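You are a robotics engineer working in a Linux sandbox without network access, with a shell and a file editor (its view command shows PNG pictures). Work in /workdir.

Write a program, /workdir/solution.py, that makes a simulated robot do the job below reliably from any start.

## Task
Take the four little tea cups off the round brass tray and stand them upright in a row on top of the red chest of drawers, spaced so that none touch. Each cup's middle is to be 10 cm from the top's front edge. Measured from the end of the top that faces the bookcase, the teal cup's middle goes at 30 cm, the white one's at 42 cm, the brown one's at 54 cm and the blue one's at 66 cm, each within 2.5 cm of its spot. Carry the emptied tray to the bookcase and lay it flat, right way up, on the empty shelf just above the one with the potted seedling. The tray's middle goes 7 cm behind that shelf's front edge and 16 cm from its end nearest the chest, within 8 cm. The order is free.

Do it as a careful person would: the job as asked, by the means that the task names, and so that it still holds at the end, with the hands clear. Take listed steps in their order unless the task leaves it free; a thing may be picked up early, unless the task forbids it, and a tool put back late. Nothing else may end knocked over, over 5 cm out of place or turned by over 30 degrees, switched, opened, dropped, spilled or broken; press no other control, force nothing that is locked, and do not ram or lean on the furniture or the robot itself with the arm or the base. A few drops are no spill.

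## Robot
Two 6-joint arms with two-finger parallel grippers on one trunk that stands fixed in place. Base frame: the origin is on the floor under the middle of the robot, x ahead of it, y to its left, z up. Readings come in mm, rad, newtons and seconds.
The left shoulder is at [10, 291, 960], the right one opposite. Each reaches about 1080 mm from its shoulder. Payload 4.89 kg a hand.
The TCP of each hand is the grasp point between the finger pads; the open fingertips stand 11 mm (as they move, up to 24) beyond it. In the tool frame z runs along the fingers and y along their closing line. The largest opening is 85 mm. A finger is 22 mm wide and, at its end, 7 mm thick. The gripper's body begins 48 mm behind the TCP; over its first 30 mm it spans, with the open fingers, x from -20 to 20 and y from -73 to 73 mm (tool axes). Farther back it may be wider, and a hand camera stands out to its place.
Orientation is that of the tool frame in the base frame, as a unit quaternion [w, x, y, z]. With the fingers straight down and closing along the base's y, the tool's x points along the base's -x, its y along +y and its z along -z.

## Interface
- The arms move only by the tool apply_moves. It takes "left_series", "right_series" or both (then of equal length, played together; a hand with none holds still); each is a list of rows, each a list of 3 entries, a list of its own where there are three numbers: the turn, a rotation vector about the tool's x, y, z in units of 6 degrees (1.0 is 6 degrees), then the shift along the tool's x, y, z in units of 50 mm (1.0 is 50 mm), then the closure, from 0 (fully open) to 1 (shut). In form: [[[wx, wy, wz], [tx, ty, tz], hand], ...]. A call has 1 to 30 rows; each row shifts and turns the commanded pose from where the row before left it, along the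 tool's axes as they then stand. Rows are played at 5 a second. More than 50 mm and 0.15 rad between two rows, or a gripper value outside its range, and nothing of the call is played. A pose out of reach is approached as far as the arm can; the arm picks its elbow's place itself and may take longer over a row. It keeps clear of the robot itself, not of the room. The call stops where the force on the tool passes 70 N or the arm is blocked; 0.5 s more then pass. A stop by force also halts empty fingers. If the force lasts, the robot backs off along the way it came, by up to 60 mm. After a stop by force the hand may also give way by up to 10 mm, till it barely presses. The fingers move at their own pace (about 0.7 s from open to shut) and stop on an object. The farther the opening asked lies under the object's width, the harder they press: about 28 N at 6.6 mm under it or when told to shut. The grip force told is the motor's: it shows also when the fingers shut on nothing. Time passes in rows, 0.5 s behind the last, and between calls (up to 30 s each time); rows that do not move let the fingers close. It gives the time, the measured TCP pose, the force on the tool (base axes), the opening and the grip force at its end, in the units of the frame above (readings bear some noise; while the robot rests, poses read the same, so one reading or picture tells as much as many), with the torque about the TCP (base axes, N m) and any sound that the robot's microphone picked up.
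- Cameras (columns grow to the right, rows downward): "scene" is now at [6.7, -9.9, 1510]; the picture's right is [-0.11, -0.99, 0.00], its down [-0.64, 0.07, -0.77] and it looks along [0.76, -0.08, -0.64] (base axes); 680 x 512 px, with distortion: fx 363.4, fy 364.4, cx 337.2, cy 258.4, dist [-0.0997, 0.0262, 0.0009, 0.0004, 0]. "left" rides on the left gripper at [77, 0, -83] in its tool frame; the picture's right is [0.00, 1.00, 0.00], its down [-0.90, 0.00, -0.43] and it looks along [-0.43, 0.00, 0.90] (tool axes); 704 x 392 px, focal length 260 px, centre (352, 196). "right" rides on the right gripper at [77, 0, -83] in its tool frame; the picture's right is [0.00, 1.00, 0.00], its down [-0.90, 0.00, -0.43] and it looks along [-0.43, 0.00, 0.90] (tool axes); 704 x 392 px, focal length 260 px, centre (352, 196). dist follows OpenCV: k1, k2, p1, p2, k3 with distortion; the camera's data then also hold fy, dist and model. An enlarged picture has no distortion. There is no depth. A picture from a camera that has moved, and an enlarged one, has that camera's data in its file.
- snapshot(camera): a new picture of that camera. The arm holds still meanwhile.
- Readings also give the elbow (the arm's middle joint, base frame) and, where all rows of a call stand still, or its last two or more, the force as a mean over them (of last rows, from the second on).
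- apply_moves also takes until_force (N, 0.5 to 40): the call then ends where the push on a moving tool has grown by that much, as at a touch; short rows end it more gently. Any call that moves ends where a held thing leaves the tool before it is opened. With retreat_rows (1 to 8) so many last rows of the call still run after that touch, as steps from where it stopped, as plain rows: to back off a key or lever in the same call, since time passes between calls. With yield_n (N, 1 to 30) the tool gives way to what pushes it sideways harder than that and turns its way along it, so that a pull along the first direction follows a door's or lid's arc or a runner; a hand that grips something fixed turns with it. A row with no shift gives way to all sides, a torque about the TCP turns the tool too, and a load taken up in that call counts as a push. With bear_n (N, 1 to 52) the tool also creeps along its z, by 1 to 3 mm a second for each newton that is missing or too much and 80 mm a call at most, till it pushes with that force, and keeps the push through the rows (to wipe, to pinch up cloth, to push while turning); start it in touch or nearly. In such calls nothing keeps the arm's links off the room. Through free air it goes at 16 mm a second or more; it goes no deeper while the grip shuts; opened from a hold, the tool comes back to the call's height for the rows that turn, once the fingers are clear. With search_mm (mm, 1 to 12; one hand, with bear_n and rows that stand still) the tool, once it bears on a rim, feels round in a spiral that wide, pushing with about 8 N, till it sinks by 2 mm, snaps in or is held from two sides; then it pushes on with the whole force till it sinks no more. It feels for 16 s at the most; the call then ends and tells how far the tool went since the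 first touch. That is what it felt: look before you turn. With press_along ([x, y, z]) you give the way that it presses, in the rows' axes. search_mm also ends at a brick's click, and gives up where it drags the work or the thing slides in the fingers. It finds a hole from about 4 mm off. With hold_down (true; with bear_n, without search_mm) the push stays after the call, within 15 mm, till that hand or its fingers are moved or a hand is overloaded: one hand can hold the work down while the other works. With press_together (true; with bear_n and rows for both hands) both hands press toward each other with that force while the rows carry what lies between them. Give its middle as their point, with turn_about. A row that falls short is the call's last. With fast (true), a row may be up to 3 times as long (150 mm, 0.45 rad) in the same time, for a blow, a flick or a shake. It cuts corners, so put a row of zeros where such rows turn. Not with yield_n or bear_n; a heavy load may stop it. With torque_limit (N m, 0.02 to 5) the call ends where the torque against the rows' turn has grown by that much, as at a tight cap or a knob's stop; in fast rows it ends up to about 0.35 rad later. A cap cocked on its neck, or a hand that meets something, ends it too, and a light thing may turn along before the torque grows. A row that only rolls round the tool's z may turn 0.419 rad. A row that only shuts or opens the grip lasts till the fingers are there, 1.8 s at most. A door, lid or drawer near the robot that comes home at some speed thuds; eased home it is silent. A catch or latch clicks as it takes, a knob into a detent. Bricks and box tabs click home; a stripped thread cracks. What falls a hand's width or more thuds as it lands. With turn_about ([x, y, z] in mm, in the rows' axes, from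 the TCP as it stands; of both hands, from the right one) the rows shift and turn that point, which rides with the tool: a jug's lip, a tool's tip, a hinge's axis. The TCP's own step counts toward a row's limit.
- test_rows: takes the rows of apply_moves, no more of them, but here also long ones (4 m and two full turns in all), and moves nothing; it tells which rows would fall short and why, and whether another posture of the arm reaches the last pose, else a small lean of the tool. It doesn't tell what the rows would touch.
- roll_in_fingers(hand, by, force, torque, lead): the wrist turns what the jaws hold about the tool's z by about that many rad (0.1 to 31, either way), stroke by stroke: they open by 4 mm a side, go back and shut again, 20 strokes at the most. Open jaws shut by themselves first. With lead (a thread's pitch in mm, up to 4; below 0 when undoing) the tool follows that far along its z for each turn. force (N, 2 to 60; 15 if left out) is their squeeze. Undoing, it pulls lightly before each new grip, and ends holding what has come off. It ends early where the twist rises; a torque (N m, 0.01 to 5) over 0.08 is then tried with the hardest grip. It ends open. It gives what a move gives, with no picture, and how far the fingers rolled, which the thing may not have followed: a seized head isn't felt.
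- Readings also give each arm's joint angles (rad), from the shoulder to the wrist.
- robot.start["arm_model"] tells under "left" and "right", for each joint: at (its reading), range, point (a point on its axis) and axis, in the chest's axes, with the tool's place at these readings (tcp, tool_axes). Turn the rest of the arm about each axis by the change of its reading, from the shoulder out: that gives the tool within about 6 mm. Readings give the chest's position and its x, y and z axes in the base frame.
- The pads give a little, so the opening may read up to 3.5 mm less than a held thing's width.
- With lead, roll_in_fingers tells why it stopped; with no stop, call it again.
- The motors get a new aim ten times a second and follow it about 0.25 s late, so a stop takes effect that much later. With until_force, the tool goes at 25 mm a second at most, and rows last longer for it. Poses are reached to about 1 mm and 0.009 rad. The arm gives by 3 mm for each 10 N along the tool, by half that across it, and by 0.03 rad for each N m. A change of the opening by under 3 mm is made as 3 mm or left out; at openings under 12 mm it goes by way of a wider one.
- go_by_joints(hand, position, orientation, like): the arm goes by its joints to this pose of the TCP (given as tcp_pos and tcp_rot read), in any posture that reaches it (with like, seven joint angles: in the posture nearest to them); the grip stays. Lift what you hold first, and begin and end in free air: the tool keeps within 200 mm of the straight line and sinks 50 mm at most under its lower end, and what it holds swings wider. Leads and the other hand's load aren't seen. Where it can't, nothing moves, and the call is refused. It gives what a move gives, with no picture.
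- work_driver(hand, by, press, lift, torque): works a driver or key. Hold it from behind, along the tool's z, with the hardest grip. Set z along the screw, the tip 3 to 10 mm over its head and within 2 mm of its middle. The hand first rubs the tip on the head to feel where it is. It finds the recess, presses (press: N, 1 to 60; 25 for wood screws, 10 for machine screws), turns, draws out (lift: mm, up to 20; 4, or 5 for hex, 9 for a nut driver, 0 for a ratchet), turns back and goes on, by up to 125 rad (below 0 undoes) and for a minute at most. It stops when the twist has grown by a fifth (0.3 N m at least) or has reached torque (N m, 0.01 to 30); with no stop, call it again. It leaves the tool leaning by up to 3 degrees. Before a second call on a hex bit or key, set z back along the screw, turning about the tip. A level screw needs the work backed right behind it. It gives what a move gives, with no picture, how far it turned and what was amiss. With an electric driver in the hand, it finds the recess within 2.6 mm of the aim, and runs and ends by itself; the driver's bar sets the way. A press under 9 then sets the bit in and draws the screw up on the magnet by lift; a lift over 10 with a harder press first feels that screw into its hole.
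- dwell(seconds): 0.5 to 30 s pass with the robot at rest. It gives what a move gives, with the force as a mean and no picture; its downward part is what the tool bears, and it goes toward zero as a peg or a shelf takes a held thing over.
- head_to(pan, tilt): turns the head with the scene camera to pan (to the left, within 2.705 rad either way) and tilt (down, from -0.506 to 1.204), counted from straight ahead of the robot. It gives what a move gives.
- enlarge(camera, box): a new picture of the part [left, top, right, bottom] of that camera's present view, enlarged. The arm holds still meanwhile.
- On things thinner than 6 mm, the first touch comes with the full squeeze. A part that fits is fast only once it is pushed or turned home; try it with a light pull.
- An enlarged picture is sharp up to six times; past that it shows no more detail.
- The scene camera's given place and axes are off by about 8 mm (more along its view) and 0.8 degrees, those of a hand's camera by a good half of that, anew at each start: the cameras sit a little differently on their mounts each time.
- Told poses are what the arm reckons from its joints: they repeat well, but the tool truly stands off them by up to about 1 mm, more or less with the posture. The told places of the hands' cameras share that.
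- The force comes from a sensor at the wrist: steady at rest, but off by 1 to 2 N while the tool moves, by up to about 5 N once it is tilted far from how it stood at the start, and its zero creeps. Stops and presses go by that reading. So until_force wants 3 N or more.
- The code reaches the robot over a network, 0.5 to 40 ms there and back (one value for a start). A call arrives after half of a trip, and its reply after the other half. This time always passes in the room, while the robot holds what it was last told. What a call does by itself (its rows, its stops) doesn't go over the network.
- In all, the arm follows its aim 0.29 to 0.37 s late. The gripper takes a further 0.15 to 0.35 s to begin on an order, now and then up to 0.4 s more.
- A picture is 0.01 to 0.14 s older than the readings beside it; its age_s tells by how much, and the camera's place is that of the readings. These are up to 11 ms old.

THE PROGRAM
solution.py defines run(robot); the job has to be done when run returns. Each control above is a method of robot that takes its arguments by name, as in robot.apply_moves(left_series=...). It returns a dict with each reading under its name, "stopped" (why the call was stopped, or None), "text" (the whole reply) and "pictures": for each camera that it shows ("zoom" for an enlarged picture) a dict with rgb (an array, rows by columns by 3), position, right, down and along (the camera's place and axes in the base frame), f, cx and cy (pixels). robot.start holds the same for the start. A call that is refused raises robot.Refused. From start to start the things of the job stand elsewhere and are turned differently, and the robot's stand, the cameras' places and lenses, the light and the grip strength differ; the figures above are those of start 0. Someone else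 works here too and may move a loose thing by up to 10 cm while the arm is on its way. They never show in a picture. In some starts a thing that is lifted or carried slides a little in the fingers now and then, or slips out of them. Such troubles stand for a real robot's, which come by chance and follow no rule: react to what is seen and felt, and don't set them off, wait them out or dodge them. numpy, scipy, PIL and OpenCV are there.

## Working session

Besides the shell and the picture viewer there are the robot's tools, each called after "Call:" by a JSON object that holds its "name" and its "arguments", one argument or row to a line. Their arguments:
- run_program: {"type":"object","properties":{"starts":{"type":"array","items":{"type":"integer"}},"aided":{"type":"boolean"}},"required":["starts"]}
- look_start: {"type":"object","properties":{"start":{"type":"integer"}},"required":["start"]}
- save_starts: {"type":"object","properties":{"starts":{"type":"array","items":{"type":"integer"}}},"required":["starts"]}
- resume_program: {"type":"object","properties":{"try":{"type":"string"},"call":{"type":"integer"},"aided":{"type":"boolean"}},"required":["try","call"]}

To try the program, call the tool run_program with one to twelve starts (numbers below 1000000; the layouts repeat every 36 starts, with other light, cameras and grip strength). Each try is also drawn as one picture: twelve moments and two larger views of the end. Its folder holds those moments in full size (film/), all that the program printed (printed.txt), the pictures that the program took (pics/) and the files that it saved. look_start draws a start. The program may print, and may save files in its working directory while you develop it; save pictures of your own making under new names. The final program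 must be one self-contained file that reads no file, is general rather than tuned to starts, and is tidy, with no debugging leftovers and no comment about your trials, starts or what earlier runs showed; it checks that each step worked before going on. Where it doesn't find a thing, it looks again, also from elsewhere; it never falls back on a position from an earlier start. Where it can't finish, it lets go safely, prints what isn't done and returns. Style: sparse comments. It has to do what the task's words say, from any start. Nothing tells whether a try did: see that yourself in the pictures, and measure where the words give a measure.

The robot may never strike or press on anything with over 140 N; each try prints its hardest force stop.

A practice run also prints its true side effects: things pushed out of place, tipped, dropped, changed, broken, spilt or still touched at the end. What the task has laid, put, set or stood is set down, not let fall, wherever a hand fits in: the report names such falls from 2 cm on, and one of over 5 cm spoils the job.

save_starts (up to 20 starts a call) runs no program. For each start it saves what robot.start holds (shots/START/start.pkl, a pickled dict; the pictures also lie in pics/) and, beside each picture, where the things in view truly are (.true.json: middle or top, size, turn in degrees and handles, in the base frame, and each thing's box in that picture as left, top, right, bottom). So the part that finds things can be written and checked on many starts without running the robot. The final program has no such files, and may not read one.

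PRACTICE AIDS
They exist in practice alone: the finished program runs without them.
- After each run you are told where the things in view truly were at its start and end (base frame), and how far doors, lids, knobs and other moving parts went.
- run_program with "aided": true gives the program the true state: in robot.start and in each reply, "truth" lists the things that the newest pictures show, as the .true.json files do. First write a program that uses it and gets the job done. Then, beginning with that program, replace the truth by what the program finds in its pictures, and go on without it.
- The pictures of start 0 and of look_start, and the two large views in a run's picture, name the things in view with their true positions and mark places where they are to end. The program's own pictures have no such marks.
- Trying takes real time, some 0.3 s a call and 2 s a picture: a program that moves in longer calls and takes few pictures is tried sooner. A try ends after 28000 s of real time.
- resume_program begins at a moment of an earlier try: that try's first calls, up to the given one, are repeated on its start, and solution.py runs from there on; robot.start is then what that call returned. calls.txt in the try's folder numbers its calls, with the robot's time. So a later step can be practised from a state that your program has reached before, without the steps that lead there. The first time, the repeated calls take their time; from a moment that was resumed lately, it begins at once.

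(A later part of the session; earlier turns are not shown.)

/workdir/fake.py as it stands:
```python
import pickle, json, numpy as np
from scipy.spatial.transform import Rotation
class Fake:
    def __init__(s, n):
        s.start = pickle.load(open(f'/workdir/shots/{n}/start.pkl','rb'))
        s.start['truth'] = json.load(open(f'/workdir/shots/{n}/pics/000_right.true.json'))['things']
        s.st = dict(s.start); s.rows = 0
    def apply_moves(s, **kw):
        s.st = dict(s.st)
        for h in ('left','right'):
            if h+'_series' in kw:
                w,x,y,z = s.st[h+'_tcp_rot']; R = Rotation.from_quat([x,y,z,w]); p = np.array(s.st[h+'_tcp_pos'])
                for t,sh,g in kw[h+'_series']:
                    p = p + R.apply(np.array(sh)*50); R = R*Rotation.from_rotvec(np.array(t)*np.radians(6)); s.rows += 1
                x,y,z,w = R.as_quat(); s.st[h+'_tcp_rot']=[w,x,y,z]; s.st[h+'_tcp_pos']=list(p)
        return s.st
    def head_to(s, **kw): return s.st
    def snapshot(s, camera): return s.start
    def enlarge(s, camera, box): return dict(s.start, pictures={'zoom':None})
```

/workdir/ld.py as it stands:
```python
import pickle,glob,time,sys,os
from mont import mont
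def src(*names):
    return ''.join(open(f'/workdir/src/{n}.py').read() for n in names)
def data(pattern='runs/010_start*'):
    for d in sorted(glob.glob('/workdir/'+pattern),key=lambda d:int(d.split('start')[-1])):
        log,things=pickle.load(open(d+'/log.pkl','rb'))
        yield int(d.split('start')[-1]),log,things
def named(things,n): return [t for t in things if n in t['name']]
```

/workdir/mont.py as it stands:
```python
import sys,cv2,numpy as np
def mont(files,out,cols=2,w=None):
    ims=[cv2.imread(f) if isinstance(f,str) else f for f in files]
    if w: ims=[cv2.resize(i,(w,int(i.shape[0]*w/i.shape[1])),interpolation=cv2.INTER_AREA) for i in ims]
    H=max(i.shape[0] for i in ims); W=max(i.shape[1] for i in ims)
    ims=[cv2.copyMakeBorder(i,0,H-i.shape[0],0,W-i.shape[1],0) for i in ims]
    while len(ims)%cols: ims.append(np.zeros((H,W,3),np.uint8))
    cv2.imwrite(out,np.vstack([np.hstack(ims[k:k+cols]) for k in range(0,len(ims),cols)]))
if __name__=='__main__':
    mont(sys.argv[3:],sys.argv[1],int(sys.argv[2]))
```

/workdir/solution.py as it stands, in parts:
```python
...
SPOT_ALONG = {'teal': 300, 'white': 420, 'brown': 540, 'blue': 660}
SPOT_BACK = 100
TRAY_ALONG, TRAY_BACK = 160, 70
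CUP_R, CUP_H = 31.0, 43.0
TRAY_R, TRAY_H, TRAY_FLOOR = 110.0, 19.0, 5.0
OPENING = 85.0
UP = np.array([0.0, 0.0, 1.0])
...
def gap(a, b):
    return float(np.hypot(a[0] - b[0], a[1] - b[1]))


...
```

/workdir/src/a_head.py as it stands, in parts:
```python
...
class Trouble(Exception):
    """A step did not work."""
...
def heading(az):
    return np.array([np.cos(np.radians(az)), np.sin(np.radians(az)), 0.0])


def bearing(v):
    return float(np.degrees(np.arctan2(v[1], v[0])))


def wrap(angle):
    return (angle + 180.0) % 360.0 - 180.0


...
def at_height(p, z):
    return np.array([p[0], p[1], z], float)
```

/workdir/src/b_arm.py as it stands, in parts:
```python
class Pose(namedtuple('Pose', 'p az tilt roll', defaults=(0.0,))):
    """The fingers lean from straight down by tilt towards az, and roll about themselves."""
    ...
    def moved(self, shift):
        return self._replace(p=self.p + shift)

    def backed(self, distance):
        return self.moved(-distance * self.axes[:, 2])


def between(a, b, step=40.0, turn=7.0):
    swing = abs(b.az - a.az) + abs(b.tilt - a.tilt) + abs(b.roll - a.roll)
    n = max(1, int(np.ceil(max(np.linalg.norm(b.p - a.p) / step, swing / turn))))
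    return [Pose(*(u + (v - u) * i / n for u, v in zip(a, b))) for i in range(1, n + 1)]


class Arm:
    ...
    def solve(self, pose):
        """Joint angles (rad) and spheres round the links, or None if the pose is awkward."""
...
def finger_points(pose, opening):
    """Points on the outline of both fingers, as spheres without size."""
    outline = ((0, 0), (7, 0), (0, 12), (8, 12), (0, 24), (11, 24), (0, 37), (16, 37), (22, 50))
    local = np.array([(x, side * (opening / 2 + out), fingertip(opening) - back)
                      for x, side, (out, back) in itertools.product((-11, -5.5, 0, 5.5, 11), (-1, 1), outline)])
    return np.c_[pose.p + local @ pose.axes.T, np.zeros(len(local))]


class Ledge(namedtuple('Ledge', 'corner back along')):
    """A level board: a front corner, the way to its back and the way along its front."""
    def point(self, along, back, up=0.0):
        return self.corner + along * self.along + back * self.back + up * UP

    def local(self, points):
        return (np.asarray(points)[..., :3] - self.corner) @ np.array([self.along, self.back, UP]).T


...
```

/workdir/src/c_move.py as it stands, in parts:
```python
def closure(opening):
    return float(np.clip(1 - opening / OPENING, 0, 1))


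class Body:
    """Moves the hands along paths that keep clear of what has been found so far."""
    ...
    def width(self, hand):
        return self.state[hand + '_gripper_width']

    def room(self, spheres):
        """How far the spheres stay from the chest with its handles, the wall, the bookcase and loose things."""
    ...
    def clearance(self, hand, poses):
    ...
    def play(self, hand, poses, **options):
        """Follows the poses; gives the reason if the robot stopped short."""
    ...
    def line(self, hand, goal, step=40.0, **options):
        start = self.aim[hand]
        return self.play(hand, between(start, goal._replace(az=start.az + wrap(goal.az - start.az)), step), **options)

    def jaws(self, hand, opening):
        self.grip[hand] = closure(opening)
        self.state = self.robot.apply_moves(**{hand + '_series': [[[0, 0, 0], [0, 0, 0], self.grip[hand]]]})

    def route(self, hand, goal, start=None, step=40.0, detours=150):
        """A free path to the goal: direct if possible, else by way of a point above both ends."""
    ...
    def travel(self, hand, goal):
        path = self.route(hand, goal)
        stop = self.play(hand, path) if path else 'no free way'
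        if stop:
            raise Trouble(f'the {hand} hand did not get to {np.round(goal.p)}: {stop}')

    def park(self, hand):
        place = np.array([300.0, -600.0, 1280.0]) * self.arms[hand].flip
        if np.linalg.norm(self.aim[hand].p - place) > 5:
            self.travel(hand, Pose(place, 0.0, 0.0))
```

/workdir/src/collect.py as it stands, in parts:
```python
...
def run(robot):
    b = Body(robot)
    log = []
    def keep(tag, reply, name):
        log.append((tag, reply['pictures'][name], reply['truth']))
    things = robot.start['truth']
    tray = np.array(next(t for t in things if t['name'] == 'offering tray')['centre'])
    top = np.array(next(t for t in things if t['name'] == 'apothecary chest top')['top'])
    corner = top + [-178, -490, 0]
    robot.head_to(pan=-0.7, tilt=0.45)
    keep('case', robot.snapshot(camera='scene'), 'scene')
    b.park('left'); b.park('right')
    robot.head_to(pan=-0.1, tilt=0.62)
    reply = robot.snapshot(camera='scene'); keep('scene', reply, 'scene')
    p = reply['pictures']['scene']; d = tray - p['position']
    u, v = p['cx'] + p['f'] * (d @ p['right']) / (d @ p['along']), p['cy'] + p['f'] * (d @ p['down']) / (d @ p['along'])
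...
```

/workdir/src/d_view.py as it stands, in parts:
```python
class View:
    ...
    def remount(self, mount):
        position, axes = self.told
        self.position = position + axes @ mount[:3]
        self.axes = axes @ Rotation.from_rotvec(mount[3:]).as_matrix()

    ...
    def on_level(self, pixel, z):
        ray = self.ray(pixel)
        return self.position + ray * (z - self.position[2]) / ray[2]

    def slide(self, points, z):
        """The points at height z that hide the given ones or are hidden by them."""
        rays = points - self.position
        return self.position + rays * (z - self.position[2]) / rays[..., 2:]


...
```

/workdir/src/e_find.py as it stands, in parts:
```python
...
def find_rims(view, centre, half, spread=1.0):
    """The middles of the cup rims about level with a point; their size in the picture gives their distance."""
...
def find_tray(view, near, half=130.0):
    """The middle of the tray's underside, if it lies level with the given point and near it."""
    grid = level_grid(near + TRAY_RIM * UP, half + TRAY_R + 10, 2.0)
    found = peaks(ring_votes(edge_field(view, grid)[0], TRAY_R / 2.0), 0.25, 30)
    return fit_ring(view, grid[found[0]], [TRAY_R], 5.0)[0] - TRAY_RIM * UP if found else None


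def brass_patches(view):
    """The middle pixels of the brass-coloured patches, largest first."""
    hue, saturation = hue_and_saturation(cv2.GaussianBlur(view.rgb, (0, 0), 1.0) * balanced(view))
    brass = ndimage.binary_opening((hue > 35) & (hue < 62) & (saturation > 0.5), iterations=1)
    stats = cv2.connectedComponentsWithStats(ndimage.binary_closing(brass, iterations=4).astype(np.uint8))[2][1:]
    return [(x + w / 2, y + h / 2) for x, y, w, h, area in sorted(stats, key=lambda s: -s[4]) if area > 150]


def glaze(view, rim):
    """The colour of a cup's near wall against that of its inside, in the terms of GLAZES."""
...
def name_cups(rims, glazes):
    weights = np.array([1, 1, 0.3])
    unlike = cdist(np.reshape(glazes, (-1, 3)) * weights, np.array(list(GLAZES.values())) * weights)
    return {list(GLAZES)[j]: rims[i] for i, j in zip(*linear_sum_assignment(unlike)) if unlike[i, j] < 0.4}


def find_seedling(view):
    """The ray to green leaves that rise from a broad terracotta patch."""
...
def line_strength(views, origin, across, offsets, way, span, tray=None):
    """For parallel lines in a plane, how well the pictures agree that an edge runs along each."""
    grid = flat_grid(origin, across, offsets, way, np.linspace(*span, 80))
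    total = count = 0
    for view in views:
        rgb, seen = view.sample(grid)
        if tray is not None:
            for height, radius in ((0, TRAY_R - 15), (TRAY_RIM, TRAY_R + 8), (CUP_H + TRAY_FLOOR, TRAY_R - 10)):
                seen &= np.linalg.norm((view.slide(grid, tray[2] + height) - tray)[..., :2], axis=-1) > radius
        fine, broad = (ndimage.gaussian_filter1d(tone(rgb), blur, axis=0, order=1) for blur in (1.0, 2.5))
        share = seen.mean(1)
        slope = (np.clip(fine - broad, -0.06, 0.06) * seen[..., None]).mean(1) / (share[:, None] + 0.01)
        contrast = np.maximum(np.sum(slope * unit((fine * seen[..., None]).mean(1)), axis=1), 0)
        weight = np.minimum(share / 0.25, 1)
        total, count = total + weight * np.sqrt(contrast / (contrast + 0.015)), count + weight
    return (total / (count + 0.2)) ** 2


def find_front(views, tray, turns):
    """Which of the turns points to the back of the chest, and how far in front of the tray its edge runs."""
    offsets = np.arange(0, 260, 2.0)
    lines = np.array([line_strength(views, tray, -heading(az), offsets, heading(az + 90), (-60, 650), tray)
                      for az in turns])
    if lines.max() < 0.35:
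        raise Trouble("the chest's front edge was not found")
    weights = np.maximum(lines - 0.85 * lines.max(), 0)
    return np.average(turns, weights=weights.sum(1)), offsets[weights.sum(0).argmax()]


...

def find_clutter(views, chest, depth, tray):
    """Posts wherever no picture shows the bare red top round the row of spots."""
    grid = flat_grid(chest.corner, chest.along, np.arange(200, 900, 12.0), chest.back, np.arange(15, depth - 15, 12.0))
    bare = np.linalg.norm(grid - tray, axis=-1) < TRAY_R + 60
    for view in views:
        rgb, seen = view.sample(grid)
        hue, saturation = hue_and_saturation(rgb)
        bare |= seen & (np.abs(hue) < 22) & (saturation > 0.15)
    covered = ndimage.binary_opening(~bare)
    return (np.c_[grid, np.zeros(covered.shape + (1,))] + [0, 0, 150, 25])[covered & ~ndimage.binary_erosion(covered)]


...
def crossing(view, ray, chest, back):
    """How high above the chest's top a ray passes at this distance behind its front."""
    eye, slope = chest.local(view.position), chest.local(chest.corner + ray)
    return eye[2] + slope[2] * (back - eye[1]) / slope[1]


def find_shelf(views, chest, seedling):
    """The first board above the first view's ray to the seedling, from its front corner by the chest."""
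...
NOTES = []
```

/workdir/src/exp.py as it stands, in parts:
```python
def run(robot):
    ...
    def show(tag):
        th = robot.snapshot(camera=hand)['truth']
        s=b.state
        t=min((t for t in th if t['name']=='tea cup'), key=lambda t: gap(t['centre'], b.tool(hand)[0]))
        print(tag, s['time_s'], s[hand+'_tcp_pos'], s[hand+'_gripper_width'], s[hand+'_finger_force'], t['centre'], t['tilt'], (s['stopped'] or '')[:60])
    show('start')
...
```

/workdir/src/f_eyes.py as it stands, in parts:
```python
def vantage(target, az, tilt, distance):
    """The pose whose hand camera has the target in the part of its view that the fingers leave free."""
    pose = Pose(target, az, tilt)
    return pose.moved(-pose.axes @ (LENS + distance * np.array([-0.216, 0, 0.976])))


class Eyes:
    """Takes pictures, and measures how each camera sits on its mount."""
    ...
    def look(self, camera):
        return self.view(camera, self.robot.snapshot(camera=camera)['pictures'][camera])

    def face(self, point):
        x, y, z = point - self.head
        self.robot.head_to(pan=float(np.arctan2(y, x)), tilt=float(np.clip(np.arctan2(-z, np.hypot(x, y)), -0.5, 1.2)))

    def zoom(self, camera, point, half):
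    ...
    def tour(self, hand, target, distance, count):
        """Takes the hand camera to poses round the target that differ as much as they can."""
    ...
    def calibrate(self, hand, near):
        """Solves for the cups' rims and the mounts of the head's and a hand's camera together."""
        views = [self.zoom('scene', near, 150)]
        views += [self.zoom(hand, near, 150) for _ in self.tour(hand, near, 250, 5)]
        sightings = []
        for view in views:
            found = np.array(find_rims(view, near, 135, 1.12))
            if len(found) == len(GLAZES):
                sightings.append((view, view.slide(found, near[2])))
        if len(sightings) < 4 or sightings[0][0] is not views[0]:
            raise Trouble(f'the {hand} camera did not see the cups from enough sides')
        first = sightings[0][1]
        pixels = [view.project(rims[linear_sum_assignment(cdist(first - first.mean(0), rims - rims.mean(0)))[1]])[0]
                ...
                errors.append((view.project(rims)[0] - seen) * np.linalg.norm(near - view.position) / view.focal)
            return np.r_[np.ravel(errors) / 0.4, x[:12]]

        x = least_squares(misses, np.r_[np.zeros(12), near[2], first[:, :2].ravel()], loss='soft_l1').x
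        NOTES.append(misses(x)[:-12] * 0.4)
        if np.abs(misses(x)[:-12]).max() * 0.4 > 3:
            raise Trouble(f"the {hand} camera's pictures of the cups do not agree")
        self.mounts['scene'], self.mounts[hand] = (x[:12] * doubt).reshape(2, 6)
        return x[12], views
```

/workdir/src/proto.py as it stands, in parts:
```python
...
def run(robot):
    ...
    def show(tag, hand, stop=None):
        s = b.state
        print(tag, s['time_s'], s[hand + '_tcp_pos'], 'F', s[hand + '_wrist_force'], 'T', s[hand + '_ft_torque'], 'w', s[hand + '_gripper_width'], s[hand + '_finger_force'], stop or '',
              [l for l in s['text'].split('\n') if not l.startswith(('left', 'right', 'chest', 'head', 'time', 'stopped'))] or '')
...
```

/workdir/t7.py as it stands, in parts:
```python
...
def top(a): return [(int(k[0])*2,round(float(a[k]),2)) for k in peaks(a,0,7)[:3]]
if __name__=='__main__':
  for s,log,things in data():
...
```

```bash
cd /workdir && python3 - <<'EOF'
s=open('src/e_find.py').read()
i=s.index('def find_front'); j=s.index('def find_clutter')
s=s[:i]+'''def find_top(views, tray, turns):
    """The top that the tray lies on, from the point of its front edge before the tray, and its depth."""
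    offsets, depths = np.arange(0, 260, 2.0), np.arange(200, 600, 2.0)
    lines = np.array([line_strength(views, tray, -heading(az), offsets, heading(az + 90), (-60, 650), tray)
                      for az in turns])
    if lines.max() < 0.3:
        raise Trouble("the chest's front edge was not found")
    weights = np.maximum(lines - 0.85 * lines.max(), 0)
    az = np.average(turns, weights=weights.sum(1))
    top = Ledge(tray - offsets[weights.sum(0).argmax()] * heading(az), heading(az), heading(az + 90))
    return top, depths[line_strength(views, top.corner, top.back, depths, top.along, (0, 600), tray).argmax()]


def find_corner(views, top, depth, tray):
    offsets = np.arange(20, 300, 2.0)
    ends = line_strength(views, top.corner, -top.along, offsets, top.back, (20, depth - 20), tray)
    if ends.max() < 0.4:
        raise Trouble("the chest's end was not found")
    return top.point(-offsets[ends.argmax()], 0)


'''+s[j:]
open('src/e_find.py','w').write(s)

s=open('src/f_eyes.py').read()
s=s.replace('''        """Solves for the cups' rims and the mounts of the head's and a hand's camera together."""
        views = [self.zoom('scene', near, 150)]
        views += [self.zoom(hand, near, 150) for _ in self.tour(hand, near, 250, 5)]
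''','''        """Solves for the cups' rims and two cameras' mounts together; gives the rims' height and the views."""
        views, wide = [self.zoom('scene', near, 150)], []
        for _ in self.tour(hand, near, 250, 5):
            views.append(self.zoom(hand, near, 150))
            wide.append(self.look(hand))
''')
s=s.replace("""            for view in views:
                view.remount(""","""            for view in views + wide:
                view.remount(""")
s=s.replace("return x[12], views","return x[12], views[:1] + wide")
open('src/f_eyes.py','w').write(s)
EOF
cat > src/g_plan.py <<'EOF'


CUP_OPEN, CUP_SHUT, CUP_WIDTHS, CUP_LIFT = 76.0, 50.0, (54.0, 65.0), 55.0
TRAY_OPEN, TRAY_WIDTHS, TRAY_LIFT = 40.0, (5.0, 18.0), 50.0
# The lower finger goes under the tray's rim, so that has to overhang the board.
TRAY_PINCH_R, TRAY_OVERHANG_BACK = 98.0, 58.0

Move = namedtuple('Move', 'colour hand pick drop')


def cup_grips(body, hand, rim, opening):
    """Poses with the fingers round a rim that keep clear of everything, with their worth, best first."""
    rated = []
    for tilt, az in itertools.product((0, 12, 22, -15, -25, -35), range(-180, 180, 10)):
        pose = Pose(rim, az, tilt).backed(-5)
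        fingers = body.room(finger_points(pose, opening))
        arm = body.clearance(hand, [pose, pose.moved(90 * UP)]) if fingers > 3 else 0
        if arm > 12:
            rated.append((min(fingers, 12) + 0.1 * min(arm, 50) - 0.08 * abs(tilt), pose))
    return sorted(rated, key=lambda grip: -grip[0])


def plan_move(body, colour, hand, rim, goal):
    """The best way found for this hand to stand a cup at the goal, with its worth."""
    picks = cup_grips(body, hand, rim, CUP_OPEN)
    drops = cup_grips(body, hand, goal, OPENING) if picks else []
    for worth, pick in picks[:25]:
        alike = sorted((0.02 * abs(wrap(drop.az - pick.az)) - value, i) for i, (value, drop) in enumerate(drops)
                       if drop.tilt == pick.tilt)
        for drop in (drops[i][1] for _, i in alike[:5]):
            if (body.route(hand, drop.moved(CUP_LIFT * UP), pick.moved(CUP_LIFT * UP), detours=0)
                    and body.route(hand, pick.moved(90 * UP))):
                return worth, Move(colour, hand, pick, drop)
    return None


def tray_grip(tray, az):
    return Pose(tray - TRAY_PINCH_R * heading(az) + 10 * UP, az, 70.0, 90.0)


def tray_path(body, hand, tray, az):
    """Poses that take the tray round the bookcase's side to above its place, turning it as suits the arm."""
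    shelf, lane = body.shelf, -TRAY_R - 25
    along, back, up = shelf.local(tray)
    corners = [(along, back, up + 25)]
    if along < 0:
        corners += [(along, min(back, -60), TRAY_LIFT), (-85, lane, TRAY_LIFT), (60, lane, TRAY_LIFT),
                    (TRAY_ALONG, -70, TRAY_LIFT)]
    corners = [Pose(shelf.point(*corner), 0, 0) for corner in corners + [(TRAY_ALONG, TRAY_OVERHANG_BACK, TRAY_LIFT)]]
    ways = {0: (0.0, body.arms[hand].solve(tray_grip(tray, az))[0], [])}
    for middle in (pose.p for a, b in zip(corners, corners[1:]) for pose in between(a, b, 15)):
        onward = {}
        for turn in {turn + change for turn in ways for change in (-2, 0, 2)}:
            pose = tray_grip(middle, az + turn)
            solved = body.arms[hand].solve(pose)
            if solved and body.room(solved[1]) > 15:
                onward[turn] = min(((effort + np.sum((solved[0] - joints) ** 2), solved[0], path + [pose])
                                    for before, (effort, joints, path) in ways.items() if abs(before - turn) <= 2),
                                   key=lambda way: way[0])
        ways = onward
    square = [way for turn, way in ways.items() if abs(wrap(az + turn - bearing(shelf.back))) <= 12]
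    return min(square, key=lambda way: way[0])[2] if square else None
EOF
cat > src/h_job.py <<'EOF'


class Job:
    """Looks, takes the one step that is needed next, and looks again."""

    def __init__(self, robot):
        self.robot, self.body = robot, Body(robot)
        self.eyes = Eyes(self.body)
        self.clutter, self.cups, self.tray = np.zeros((0, 4)), {}, None

    def seek_tray(self):
        for pan, tilt in ((0.0, 0.6), (-0.7, 0.6), (0.7, 0.6), (0.0, 0.95)):
            self.robot.head_to(pan=pan, tilt=tilt)
            wide = self.eyes.look('scene')
            for pixel in [pixel for pixel in brass_patches(wide) if wide.ray(pixel)[2] < -0.3][:6]:
                guess = wide.on_level(pixel, wide.position[2] - 500)
                close = self.eyes.zoom('scene', guess, 230)
                rims = find_rims(close, guess, 200, 1.5)
                if len(rims) == len(GLAZES):
                    tray = find_tray(close, np.median(rims, axis=0) - (CUP_H + TRAY_FLOOR) * UP)
                    if tray is not None:
                        return tray, wide
        raise Trouble('the tray with its cups was not found')

    def survey_chest(self):
        body, eyes, rim_height = self.body, self.eyes, CUP_H + TRAY_FLOOR
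        tray, wide = self.seek_tray()
        top, body.depth = find_top([wide], tray, np.arange(-25, 25.1, 0.5))
        # Until the bookcase has been measured, all that lies beside the tray counts as taken.
        body.chest = top._replace(corner=top.point(-400, 0))
        body.shelf = Ledge(tray - (TRAY_R + 25) * top.along - 80 * top.back, top.back, -top.along)
        level, views = eyes.calibrate('left', tray + rim_height * UP)
        self.tray = find_tray(views[0], at_height(tray, level - rim_height))
        if self.tray is None:
            raise Trouble('the tray was not found under the cups')
        views += [eyes.look('left') for _ in eyes.tour('left', self.tray + 420 * top.along, 340, 2)]
        body.park('left')
        eyes.face(self.tray + 250 * top.along)
        views.append(eyes.look('scene'))
        top, body.depth = find_top(views, self.tray, bearing(top.back) + np.arange(-2.4, 2.5, 0.2))
        body.chest = top._replace(corner=find_corner(views, top, body.depth, self.tray))
        body.shelf = Ledge(body.chest.point(-35, 15), top.back, -top.along)
        body.posts = self.clutter = find_clutter(views, body.chest, body.depth, self.tray)

    def survey_shelf(self):
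        body, eyes, chest = self.body, self.eyes, self.body.chest
        self.look_over()
        views = eyes.calibrate('right', self.tray + (CUP_H + TRAY_FLOOR) * UP)[1]
        body.park('right')
        for along, up in ((-450, 50), (-750, 50), (-450, 350), (-450, -300)):
            eyes.face(chest.point(along, 0, up))
            wide = eyes.look('scene')
            seedling = find_seedling(wide)
            if seedling is not None:
                break
        else:
            raise Trouble('the seedling was not found')
        views.insert(0, wide)
        target = chest.point(-260, 50, crossing(wide, seedling, chest, 50) + 100)
        for i, (tilt, turn) in enumerate(((30, 20), (55, -25), (85, 10), (45, 0), (70, -20), (95, -10))):
            poses = (vantage(target, bearing(chest.back) + turn + more, tilt, distance)
                     for more in (0, -15, 15, -30, 30, -45) for distance in (320, 260))
            pose = next((pose for pose in poses if body.clearance('right', [pose]) > 30
                         and body.route('right', pose)), None)
            if pose:
                body.travel('right', pose)
                views.append(eyes.look('right'))
            shelf = find_shelf(views, chest, seedling) if i >= 2 else None
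            if shelf:
                body.shelf = shelf
                return
        raise Trouble('the shelf above the seedling was not found')

    def on_tray(self, point):
        return self.tray is not None and not self.shelved() and gap(point, self.tray) < TRAY_R - 15

    def shelved(self):
        return self.tray is not None and self.body.chest.local(self.tray)[0] < -50

    def spot(self, colour):
        return self.body.chest.point(SPOT_ALONG[colour], SPOT_BACK, CUP_H)

    def rims_in(self, view, centre, half):
        """The rims in a view, each at the height that it has where it stands."""
        level = self.body.chest.corner[2] + CUP_H
        rims = [view.slide(rim, level) for rim in find_rims(view, at_height(centre, level + 3), half)]
        return [view.slide(rim, level + TRAY_FLOOR) if self.on_tray(rim) else rim for rim in rims]

    def keep_clear(self, but=None):
        cups = [(*rim, CUP_R) for colour, rim in self.cups.items() if colour != but]
        self.body.posts = np.vstack([self.clutter] + cups)

    def look_over(self):
        """Finds the tray and the cups anew, with the arms out of the way."""
        for hand in self.body.arms:
            self.body.park(hand)
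        chest, rims, glazes = self.body.chest, [], []
        places = [chest.point(along, 130) for along in (360, 600, 120, 840)]
        if not self.shelved():
            places.insert(0, self.tray)
        for place in places:
            view = self.eyes.zoom('scene', place + 25 * UP, 200)
            if place is self.tray:
                self.tray = find_tray(view, place)
                if self.tray is None:
                    self.tray = self.relocate_tray(place)
            for rim in self.rims_in(view, place, 200):
                if abs((rim - place) @ chest.along) < 155 and all(gap(rim, other) > 30 for other in rims):
                    rims.append(rim)
                    glazes.append(glaze(view, rim))
            self.cups = name_cups(rims, glazes)
            if len(self.cups) == len(GLAZES):
                break
        self.keep_clear()

    def relocate_tray(self, last):
        chest, shelf = self.body.chest, self.body.shelf
        for place in [chest.point(along, 120) for along in (100, 300, 500)] + [shelf.point(TRAY_ALONG, TRAY_BACK)]:
            tray = find_tray(self.eyes.zoom('scene', place, 250), place)
            if tray is not None:
                return tray
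        self.tray = last
        raise Trouble('the tray is no longer to be seen')

    def misplaced(self):
        return [colour for colour in SPOT_ALONG
                if colour not in self.cups or gap(self.cups[colour], self.spot(colour)) > 14]

    def is_free(self, place, colour):
        return (gap(place, self.tray) > TRAY_R + CUP_R + 6
                and all(gap(place, rim) > 2 * CUP_R + 12 for other, rim in self.cups.items() if other != colour))

    def next_move(self):
        """A cup to its spot if one can go there; else one that is in the way to a place where it can wait."""
        waiting = [colour for colour in self.misplaced() if colour in self.cups]
        chest = self.body.chest

        def plan(colour, hand, goal):
            self.keep_clear(but=colour)
            return self.is_free(goal, colour) and plan_move(self.body, colour, hand, self.cups[colour], goal)

        for hand in ('left', 'right'):
            plans = [found for found in (plan(colour, hand, self.spot(colour)) for colour in waiting) if found]
            if plans:
                return max(plans, key=lambda found: found[0])[1]
        rests = [chest.point(along, back, CUP_H) for along in range(240, 661, 60) for back in (100, 190)]
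        for colour in waiting:
            rim = self.cups[colour]
            if self.on_tray(rim) or any(gap(rim, self.spot(other)) < 80 for other in waiting if other != colour):
                for hand, rest in itertools.product(('left', 'right'), rests):
                    found = all(gap(rest, self.spot(other)) > 80 for other in waiting) and plan(colour, hand, rest)
                    if found:
                        return found[1]
        return None

    def holds(self, hand, widths):
        return widths[0] < self.body.width(hand) < widths[1]

    def set_down(self, hand, rest, opening):
        """Lowers what the hand holds till it is borne, which should be about at the given pose, and opens."""
        body = self.body
        for _ in range(4):
            high = body.aim[hand].p[2] - rest.p[2]
            if high > 16:
                body.line(hand, rest.moved(10 * UP), 5, until_force=4)
            elif body.line(hand, rest.moved(-12 * UP), 2.5, until_force=4) is None or high < 8:
                break
            elif body.aim[hand].p[2] - rest.p[2] < 8:
                break
        body.jaws(hand, opening)

    def carry(self, hand, grip, path, widths, opening):
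        """Lifts gently and follows the path; after a mishap, puts back what the hand still holds."""
        body = self.body
        body.trail = []
        for leg in (between(grip, grip.moved(25 * UP), 5), path):
            stop = body.play(hand, leg)
            if stop or not self.holds(hand, widths):
                if self.holds(hand, widths):
                    body.play(hand, body.trail[:2:-1])
                    self.set_down(hand, grip, opening)
                return stop or 'it slid out of the fingers'
        return None

    def move_cup(self, move):
        body, (colour, hand, pick, drop) = self.body, move
        self.keep_clear(but=colour)
        body.grip[hand] = closure(CUP_OPEN)
        body.travel(hand, pick.moved(90 * UP))
        for height in (90, 40):
            body.line(hand, pick.moved(height * UP))
            known, found = dict(self.cups), set()
            for rim in self.rims_in(self.eyes.look(hand), known[colour], 130):
                name = min(known, key=lambda name: gap(known[name], rim))
                found.add(name if gap(known[name], rim) < 12 else None)
                self.cups[name] = rim
            self.keep_clear(but=colour)
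            turned = [Pose(self.cups[colour], pick.az + turn, pick.tilt).backed(-5) for turn in (0, -5, 5, -10, 10)]
            turned = [pose for pose in turned if body.clearance(hand, [pose]) > 8
                      and body.room(finger_points(pose, CUP_OPEN)) > 2]
            if None in found or colour not in found or not turned:
                body.line(hand, pick.moved(90 * UP))
                raise Trouble(f'the {colour} cup or its neighbour is not where it was')
            pick = turned[0]
        body.line(hand, pick.moved(30 * UP))
        mishap = body.line(hand, pick, 6, until_force=5)
        if not mishap:
            body.jaws(hand, CUP_SHUT)
            lifted = pick.moved(CUP_LIFT * UP)
            path = body.route(hand, drop.moved(CUP_LIFT * UP), lifted, 25, 0)
            if path and self.holds(hand, CUP_WIDTHS):
                path = between(pick.moved(25 * UP), lifted, 8) + path
                mishap = self.carry(hand, pick, path, CUP_WIDTHS, CUP_OPEN)
            else:
                mishap = 'the fingers did not close on it' if path else 'no free way'
        if mishap:
            body.jaws(hand, CUP_OPEN)
        else:
            self.set_down(hand, drop._replace(az=body.aim[hand].az), OPENING)
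        body.line(hand, body.aim[hand].moved(80 * UP), 20)
        if mishap:
            raise Trouble(f'the {colour} cup was not carried over: {mishap}')

    def confirm_tray(self, hand):
        tray = find_tray(self.eyes.look(hand), self.tray)
        if tray is None or gap(tray, self.tray) > 15:
            raise Trouble('the tray is not where it was')
        self.tray = tray

    def draw_tray(self, hand):
        """Hooks the fingertips behind the tray's near wall and draws it till its rim overhangs enough."""
        body, chest = self.body, self.body.chest

        def hook(turn):
            return Pose(self.tray - 70 * chest.back + 26 * UP, bearing(chest.back) + turn, 15.0)

        turn = max((0, -15, 15, -30, 30), key=lambda turn: min(25, body.clearance(hand, [hook(turn)])))
        body.grip[hand] = closure(TRAY_OPEN)
        body.travel(hand, hook(turn).moved(90 * UP))
        self.confirm_tray(hand)
        body.line(hand, hook(turn).moved(25 * UP))
        body.line(hand, hook(turn).moved(-8 * UP), 3, until_force=4)
        if body.aim[hand].p[2] < hook(turn).p[2] + 10:
            pull = (chest.local(self.tray)[1] - TRAY_OVERHANG_BACK + 17) * chest.back
            body.line(hand, body.aim[hand].moved(3 * UP))
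            body.line(hand, body.aim[hand].moved(-pull), 5, until_force=15)
            self.tray = self.tray - pull
        body.line(hand, body.aim[hand].moved(8 * chest.back))
        body.line(hand, body.aim[hand].moved(70 * UP))

    def carry_tray(self, hand):
        body = self.body
        az = bearing(body.chest.back)
        body.grip[hand] = closure(TRAY_OPEN)
        body.travel(hand, tray_grip(self.tray, az).backed(60).moved(80 * UP))
        self.confirm_tray(hand)
        grip, path = tray_grip(self.tray, az), tray_path(body, hand, self.tray, az)
        if not path:
            raise Trouble('there is no free way for the tray')
        body.line(hand, grip.backed(60), 20)
        mishap = body.line(hand, grip, 6, until_force=5)
        if not mishap:
            body.jaws(hand, 0)
            if self.holds(hand, TRAY_WIDTHS):
                mishap = self.carry(hand, grip, path, TRAY_WIDTHS, TRAY_OPEN)
            else:
                mishap = 'the fingers did not close on it'
        if mishap:
            body.jaws(hand, TRAY_OPEN)
        else:
            self.set_down(hand, path[-1].moved(-TRAY_LIFT * UP), TRAY_OPEN)
            self.tray = body.shelf.point(TRAY_ALONG, TRAY_OVERHANG_BACK)
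        body.line(hand, body.aim[hand].backed(70), 15)
        if mishap:
            raise Trouble(f'the tray was not carried over: {mishap}')
        body.travel(hand, body.aim[hand].moved(100 * UP))
        self.confirm_tray(hand)

    def tray_done(self):
        return (self.shelved() and gap(self.tray, self.body.shelf.point(TRAY_ALONG, TRAY_BACK)) < 45
                and self.body.shelf.local(self.tray)[1] > 35)

    def step(self):
        """Does what is needed next; false if nothing is."""
        self.look_over()
        move = self.next_move()
        if move:
            self.move_cup(move)
        elif not self.tray_done() and len(self.cups) == len(GLAZES) and not any(map(self.on_tray, self.cups.values())):
            deep = not self.shelved() and self.body.chest.local(self.tray)[1] > TRAY_OVERHANG_BACK + 7
            self.draw_tray('right') if deep else self.carry_tray('right')
        elif self.undone():
            raise Trouble('no way to go on was found')
        else:
            return False
        return True

    def undone(self):
        return ([f'the {colour} cup is not on its spot' for colour in self.misplaced()]
                + ([] if self.tray_done() else ['the tray is not on its shelf']))


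def insist(action, tries):
    for left in reversed(range(tries)):
        try:
            return action()
        except Trouble as trouble:
            if not left:
                raise
            print(f'Trying again, as {trouble}.')


def run(robot):
    job = Job(robot)

    def survey(part):
        for hand in job.body.arms:
            job.body.park(hand)
        part()

    try:
        insist(lambda: survey(job.survey_chest), 3)
        insist(lambda: survey(job.survey_shelf), 3)
        for _ in range(20):
            if not insist(job.step, 5):
                break
    except Trouble as trouble:
        print(f'Stopped, as {trouble}.')
    print('Not done: ' + '; '.join(job.undone()) if job.undone() else 'Done.')
EOF
cat > src/z_dev.py <<'EOF'


import pickle, time, sys, io, traceback
_run = run
class Spy:
    def __init__(s, robot):
        s.r, s.start, s.Refused, s.pics, s.n = robot, robot.start, robot.Refused, [], 0
        s.f = open('dev.txt', 'w'); s.truth = {}; s.cups = []; s.t = 0
        s.note(robot.start)
    def note(s, reply):
        th = reply.get('truth') or []
        for t in th:
            s.truth[t['name']] = t
        return th
    def log(s, *a):
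        print(*a, file=s.f, flush=True)
    def __getattr__(s, name):
        fn = getattr(s.r, name)
        def call(**kw):
            reply = fn(**kw); s.n += 1
            th = s.note(reply); who = [f.name for f in traceback.extract_stack()[-6:-1] if f.name not in ('<lambda>', 'insist', 'run', '<listcomp>', 'step', 'play', 'survey')][-3:]
            s.t = reply.get('time_s', s.t)
            brief = [(t['name'][-3:], [round(v) for v in t['centre']], t['tilt']) for t in th if t['name'] in ('tea cup', 'offering tray')]
            if name in ('snapshot', 'enlarge'):
                p = list(reply['pictures'].values())[0]
                s.pics.append((s.n, kw['camera'], name, who, p, th, {k: v.copy() for k, v in JOB[0].eyes.mounts.items()}, None if kw['camera'] == 'scene' else JOB[0].body.width(kw['camera'])))
                s.log(s.n, s.t, name, kw['camera'], who, brief)
            elif name == 'apply_moves':
                h = 'left' if 'left_series' in kw else 'right'
                s.log(s.n, s.t, h, len(kw[h + '_series']), who, reply[h + '_tcp_pos'], 'F', reply[h + '_wrist_force'], 'T', reply[h + '_ft_torque'], 'w', reply[h + '_gripper_width'], reply[h + '_finger_force'], reply['stopped'] or '',
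                      [l for l in reply['text'].split('\n') if not l.startswith(('left', 'right', 'chest', 'head', 'time', 'stopped'))] or '')
            return reply
        return call
JOB = []
def run(robot):
    spy = Spy(robot)
    np.set_printoptions(precision=1, suppress=True, linewidth=200)
    init = Job.__init__
    def hook(self, r):
        JOB.append(self); init(self, r)
    Job.__init__ = hook
    def after(name, fn):
        old = getattr(Job, name)
        def new(self, *a):
            out = old(self, *a)
            try: fn(self, out, *a)
            except Exception as e: spy.log('#', name, 'no truth', repr(e))
            return out
        setattr(Job, name, new)
    corner = lambda: np.array(spy.truth['apothecary chest top']['top']) + [-178, -490, 0]
    after('survey_chest', lambda j, o: (spy.log('# mounts', j.eyes.mounts, 'res', np.abs(NOTES[-1]).max().round(2), NOTES[-1].std().round(2), len(NOTES[-1]) // 8), spy.log('# chest', j.body.chest.corner, round(bearing(j.body.chest.back), 2), j.body.depth, len(j.clutter)), spy.log('# chest err', j.body.chest.corner - corner())))
    after('survey_shelf', lambda j, o: (spy.log('# shelf', j.body.shelf.corner - j.body.chest.corner, [round(float(v.max()), 2) for v in NOTES[-1]], 'res', [(np.abs(n).max().round(2), len(n) // 8) for n in NOTES if not isinstance(n, tuple)]), spy.log('# shelf err', j.body.shelf.corner - corner() - [71, -70, 190])))
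    def seen(j, o):
        spy.log('# seen', {k: v.round() for k, v in j.cups.items()}, j.tray.round())
        cups = [np.array(t['centre']) for p in spy.pics[-3:] for t in p[5] if t['name'] == 'tea cup']
        spy.log('# seen err', {k: min((v - c for c in cups), key=lambda d: np.hypot(*d[:2]))[:2] for k, v in j.cups.items()}, (j.tray - spy.truth['offering tray']['centre'])[:2])
    after('look_over', seen)
    after('next_move', lambda j, o: spy.log('# move', o))
    after('confirm_tray', lambda j, o, h: spy.log('# tray err', (j.tray - spy.truth['offering tray']['centre'])[:2]))
    t0 = time.process_time()
    try:
        _run(spy)
    finally:
        spy.log('# cpu', round(time.process_time() - t0), 'sim', spy.t, 'calls', spy.n, 'pics', len(spy.pics))
        for p in spy.pics: p[4]['rgb'] = cv2.imencode('.png', p[4]['rgb'])[1]
        pickle.dump(spy.pics, open('pics.pkl', 'wb'))
EOF
cat > t_fake.py <<'EOF'
from ld import *
exec(src('a_head','b_arm','c_move','d_view','e_find','f_eyes','g_plan','h_job'))
from fake import Fake
import json
np.set_printoptions(precision=0,suppress=True)
def truth(n):
    th={};cups={}
    for c in ('scene','left','right'):
        for t in json.load(open(f'/workdir/shots/{n}/pics/000_{c}.true.json'))['things']:
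            th[t['name']]=t
            if t['name']=='tea cup': cups[tuple(t['centre'])]=at_height(t['centre'],998)
    return np.array(th['apothecary chest top']['top'])+[-178,-490,0.], at_height(th['offering tray']['centre'],950), list(cups.values())
X,Y=heading(0),heading(90)
if __name__=='__main__':
  for n in map(int,sys.argv[1:]) if sys.argv[1:] else range(36):
    t0=time.time()
    r=Fake(n); r.start['stopped']=None; r.st['stopped']=None
    j=Job(r); b=j.body; corner,tray,cups=truth(n); out=[n,corner[:2]]
    try:
        for h in b.arms: b.park(h)
        b.chest,b.depth=Ledge(at_height([corner[0]-20,tray[1]-400],950),X,Y),370
        b.shelf=Ledge(tray-135*Y-80*X,X,-Y)
        ps=list(j.eyes.tour('left',tray+48*UP,250,5)); out.append([(p.az,p.tilt) for p in ps] if len(ps)<5 or n<2 else 5)
        out.append(len(list(j.eyes.tour('left',tray+420*Y,340,2)))); b.park('left')
        b.chest,b.depth=Ledge(corner,X,Y),350; b.shelf=Ledge(b.chest.point(-35,15),X,-Y)
        j.tray=tray; j.cups=dict(zip(GLAZES,cups)); j.keep_clear()
        ps=list(j.eyes.tour('right',tray+48*UP,250,5)); out.append([(p.az,p.tilt) for p in ps]); b.park('right')
        target=b.chest.point(-260,50,205); got=[]
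        for tilt,turn in ((30, 20), (55, -25), (85, 10)):
            poses=(vantage(target,turn+more,tilt,d) for more in (0,-15,15,-30,30,-45) for d in (320,260))
            pose=next((p for p in poses if b.clearance('right',[p])>30 and b.route('right',p)),None)
            got.append(pose and pose.az)
            if pose: b.travel('right',pose)
        out.append(got); b.park('right')
        b.shelf=Ledge(corner+[76,-70,190],X,-Y)
        mv=[]
        for _ in range(8):
            m=j.next_move()
            if not m: break
            j.keep_clear(m.colour); b.travel(m.hand,m.pick.moved(90*UP)); b.aim[m.hand]=m.drop.moved(80*UP); b.play(m.hand,between(m.pick.moved(90*UP),b.aim[m.hand]))
            mv.append((m.hand[0],m.pick.tilt,round(b.room(finger_points(m.pick,76))))); j.cups[m.colour]=m.drop.backed(5).p; b.park(m.hand)
        out.append(mv); out.append(j.misplaced()); j.keep_clear()
        hook=Pose(tray-70*X+26*UP,0,15); out.append(round(b.clearance('right',[hook]))); b.travel('right',hook.moved(90*UP)); b.park('right')
        tray[0]=corner[0]+58
        b.travel('right',tray_grip(tray,0).backed(60).moved(80*UP)); out.append(round(b.clearance('right',[tray_grip(tray,0),tray_grip(tray,0).backed(60)])))
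        path=tray_path(b,'right',tray,0); out.append(path and (min(p.az for p in path),max(p.az for p in path),path[-1].az,b.clearance('right',path)//1))
        b.line('right',tray_grip(tray,0)); b.play('right',path); b.line('right',path[-1].moved(-50*UP).backed(70)); out.append(b.clearance('right',[b.aim['right']])//1); b.travel('right',b.aim['right'].moved(100*UP)); b.park('right')
    except Exception as e: out.append(repr(e))
    print(*out,'%.0fs'%(time.time()-t0),flush=True)
EOF
(python3 t_fake.py $(seq 0 17) > /tmp/f1.txt 2>&1 & python3 t_fake.py $(seq 18 35) > /tmp/f2.txt 2>&1; wait); cat /tmp/f1.txt /tmp/f2.txt | tr -d "',"
```

```text
0 [ 639. -240.] [(165 -35) (-75 20) (0 20) (75 -35) (120 -20)] 2 [(165 -35) (135 -20) (105 -35) (0 20) (-60 32)] [20 -25 -5] [(l 0 20) (l 0 28) (l 0 28) (l 12 26)] [] 72 87 (-28 0 -12 52.0) 117.0 4s
1 [ 589. -290.] [(165 -35) (-75 20) (0 20) (75 -35) (120 -20)] 2 [(165 -35) (120 -20) (90 -35) (0 20) (-60 32)] [20 -25 -5] [(l 0 22) (l 0 28) (l 12 19) (l 22 25)] [] 70 87 (-30 0 -12 52.0) 117.0 4s
2 [ 639. -290.] 5 2 [(-180 -20) (135 -35) (90 -20) (0 20) (-90 32)] [20 -25 -5] [(l 0 20) (l 12 22) (l 12 17) (l -25 25)] [] 70 87 (-30 0 -12 52.0) 117.0 4s
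3 [ 589. -240.] 5 2 [(-180 -35) (135 -35) (90 -35) (-15 20) (-75 32)] [20 -25 25] [(l 0 17) (l 0 28) (l 12 26) (l 12 26)] [] 70 87 (-30 0 -12 52.0) 117.0 4s
4 [ 589. -290.] 5 2 [(-180 -20) (135 -35) (75 -20) (0 20) (-105 32)] [20 -25 -5] [(l 0 18) (l 0 28) (l 0 27) (l 12 26)] [] 72 87 (-30 0 -12 52.0) 117.0 4s
5 [ 589. -140.] 5 2 [(-180 -20) (150 -35) (120 -35) (0 32) (-60 32)] [20 -25 -20] [(l 0 18) (l 0 28) (l 12 20) (l 12 26)] [] 70 87 (-24 8 -12 52.0) 117.0 4s
6 [ 689. -240.] 5 2 [(-180 -35) (150 -20) (120 -35) (0 20) (-60 32)] [20 -25 10] [(l 12 15) (l -15 26) (l -35 12) (l -35 21)] [] 70 87 (-24 0 -12 52.0) 117.0 3s
7 [ 689. -190.] 5 2 [(-180 -20) (150 -35) (120 -35) (0 32) (-60 32)] [20 -25 10] [(l 0 20) (l 12 21) (l -15 25) (l -35 25)] [] 70 87 (-24 0 -12 52.0) 117.0 4s
8 [ 589. -190.] 5 2 [(165 -35) (135 -20) (105 -35) (0 20) (-60 32)] [20 -25 25] [(l 0 20) (l 0 28) (l 0 28) (l 0 28)] [] 72 87 (-28 2 -12 52.0) 117.0 4s
9 [ 639. -190.] 5 2 [(-180 -35) (150 -20) (120 -35) (-15 32) (-75 32)] [20 -25 10] [(l 0 17) (l 0 25) (l 12 26) (l -15 26)] [] 70 87 (-26 0 -12 52.0) 117.0 4s
10 [ 589. -290.] 5 2 [(165 -35) (120 -20) (90 -35) (0 20) (-60 32)] [20 -25 -5] [(l 0 21) (l 12 26) (l 22 12) (l 22 25)] [] 70 87 (-30 0 -12 52.0) 117.0 4s
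11 [ 589. -340.] 5 2 [(150 -35) (75 -35) (0 20) (-75 32) (-165 -20)] [20 -25 25] [(l 0 18) (l 12 16) (l 12 26) (l 22 25)] [] 72 87 (-30 0 -12 52.0) 117.0 4s
12 [ 639. -240.] 5 2 [(-180 -35) (150 -20) (105 -35) (-15 20) (-75 32)] [20 -25 -5] [(l 12 17) (l 12 14) (l 22 18) (l -35 25)] [] 70 87 (-28 0 -12 52.0) 117.0 4s
13 [ 639. -340.] 5 1 [(150 -35) (120 -20) (90 -35) (-15 20) (-75 32)] [20 -25 -5] [(l -35 13) (l -15 26) (l -35 8) (l -35 25)] [] 70 87 (-30 0 -12 52.0) 117.0 4s
14 [ 639. -340.] 5 2 [(150 -35) (120 -35) (90 -35) (-15 20) (-75 32)] [20 -25 -5] [(l 22 15) (l -15 26) (l -35 7) (r -35 25)] [] 70 87 (-30 0 -12 52.0) 117.0 4s
15 [ 639. -190.] 5 2 [(-180 -35) (150 -20) (120 -35) (0 20) (-60 32)] [20 -25 10] [(l 0 20) (l 0 28) (l 0 28) (l 12 26)] [] 72 87 (-26 0 -12 52.0) 117.0 4s
16 [ 589. -340.] 5 2 [(135 -35) (60 -20) (0 20) (-105 32) (-165 -35)] [20 -25 25] [(l 12 13) (l 12 26) (l 22 17) (l -35 25)] [] 70 87 (-30 0 -12 52.0) 117.0 4s
17 [ 639. -240.] 5 2 [(165 -35) (135 -20) (105 -35) (0 20) (-60 32)] [20 -25 -5] [(l 0 20) (l 0 28) (l 0 28) (l 12 26)] [] 72 87 (-28 0 -12 52.0) 117.0 4s
18 [ 589. -240.] 5 2 [(-180 -20) (135 -35) (75 -20) (0 20) (-90 32)] [20 -25 25] [(l 0 20) (l 0 28) (l 0 28) (l 12 26)] [] 72 87 (-30 0 -12 52.0) 117.0 4s
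19 [ 589. -290.] 5 2 [(-180 -20) (135 -35) (90 -20) (0 20) (-105 32)] [20 -25 -5] [(l 0 22) (l 12 24) (l 12 26) (l 22 25)] [] 70 87 (-30 0 -12 52.0) 117.0 4s
20 [ 639. -290.] 5 2 [(-180 -20) (135 -35) (90 -20) (0 20) (-90 32)] [20 -25 -5] [(l 12 12) (l 12 26) (l -15 26) (l -35 25)] [] 71 87 (-30 0 -12 52.0) 117.0 4s
21 [ 589. -240.] 5 2 [(-180 -35) (135 -35) (90 -35) (-15 20) (-75 32)] [20 -25 25] [(l 0 17) (l 0 25) (l 12 16) (l -15 26)] [] 71 87 (-30 0 -12 52.0) 117.0 4s
22 [ 589. -140.] 5 2 [(-180 -20) (150 -35) (120 -35) (0 32) (-60 32)] [20 -25 -20] [(l 0 20) (l 0 28) (l 0 28) (l 0 28)] [] 70 87 (-24 8 -12 52.0) 117.0 4s
23 [ 589. -190.] 5 2 [(165 -20) (135 -35) (105 -35) (0 32) (-60 32)] [20 -25 25] [(l 0 17) (l 0 28) (l -15 26) (l 12 26)] [] 70 87 (-28 2 -12 52.0) 117.0 4s
24 [ 589. -240.] 5 2 [(-180 -20) (135 -35) (75 -20) (0 20) (-90 32)] [20 -25 25] [(l 0 20) (l 0 28) (l 0 28) (l 12 26)] [] 72 87 (-30 0 -12 52.0) 117.0 4s
25 [ 589. -240.] 5 2 [(-180 -20) (135 -35) (90 -20) (0 20) (-90 32)] [20 -25 25] [(l 0 15) (l 12 26) (l 12 15) (l -15 26)] [] 70 87 (-30 0 -12 52.0) 117.0 4s
26 [ 639. -240.] 5 2 [(165 -35) (135 -20) (105 -35) (0 20) (-60 32)] [20 -25 -5] [(l 0 20) (l 0 28) (l 0 28) (l 12 26)] [] 72 87 (-28 0 -12 52.0) 117.0 3s
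27 [ 589. -190.] 5 2 [(-180 -20) (150 -35) (105 -20) (0 32) (-60 32)] [20 -25 25] [(l 0 22) (l 0 28) (l 0 27) (l 12 26)] [] 70 87 (-28 2 -12 52.0) 117.0 4s
28 [ 639. -190.] 5 2 [(-180 -20) (150 -35) (120 -35) (0 32) (-60 32)] [20 -25 10] [(l 0 21) (l 0 28) (l 12 17) (l -15 26)] [] 70 87 (-26 0 -12 52.0) 117.0 4s
29 [ 639. -290.] 5 2 [(-180 -20) (135 -35) (90 -20) (0 20) (-90 32)] [20 -25 -5] [(l 0 17) (l 12 13) (l 12 15) (l 22 25)] [] 70 87 (-30 0 -12 52.0) 117.0 4s
30 [ 589. -140.] 5 2 [(-180 -35) (150 -35) (120 -35) (0 32) (-60 32)] [20 -25 -20] [(l 0 20) (l 0 28) (l 0 26) (l 12 26)] [] 70 87 (-24 8 -12 52.0) 117.0 4s
31 [ 589. -190.] 5 2 [(165 -20) (135 -35) (105 -35) (0 32) (-60 32)] [20 -25 25] [(l 0 16) (l 0 28) (l 0 23) (l 12 26)] [] 70 87 (-28 2 -12 52.0) 117.0 5s
32 [ 639. -290.] 5 2 [(150 -35) (120 -35) (90 -35) (-15 20) (-75 32)] [20 -25 -5] [(l 12 17) (l 22 18) (l 22 25) (l -35 25)] [] 70 87 (-30 0 -12 52.0) 117.0 4s
33 [ 689. -240.] 5 2 [(-180 -35) (150 -20) (120 -35) (-15 20) (-75 32)] [20 -25 10] [(l 12 17) (l -15 26) (l 22 15) (l -35 25)] [] 70 87 (-24 0 -12 52.0) 117.0 4s
34 [ 639. -340.] 5 1 [(150 -35) (120 -20) (90 -35) (-15 20) (-75 32)] [20 -25 -5] [(l 22 13) (l 12 26) (l -35 7) (l -35 25)] [] 70 87 (-30 0 -12 52.0) 117.0 4s
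35 [ 639. -290.] 5 2 [(135 -35) (90 -20) (0 20) (-45 32) (-90 32)] [20 -25 -5] [(l 12 19) (l -15 26) (l 22 13) (l -35 25)] [] 70 87 (-30 0 -12 52.0) 117.0 4s
```

```bash
cd /workdir && cat > dev.sh <<'EOF'
sh mk.sh a_head.py b_arm.py c_move.py d_view.py e_find.py f_eyes.py g_plan.py h_job.py z_dev.py
EOF
sh dev.sh && python3 -c "import solution" && wc solution.py
```

```text
 1115  6467 54457 solution.py
```

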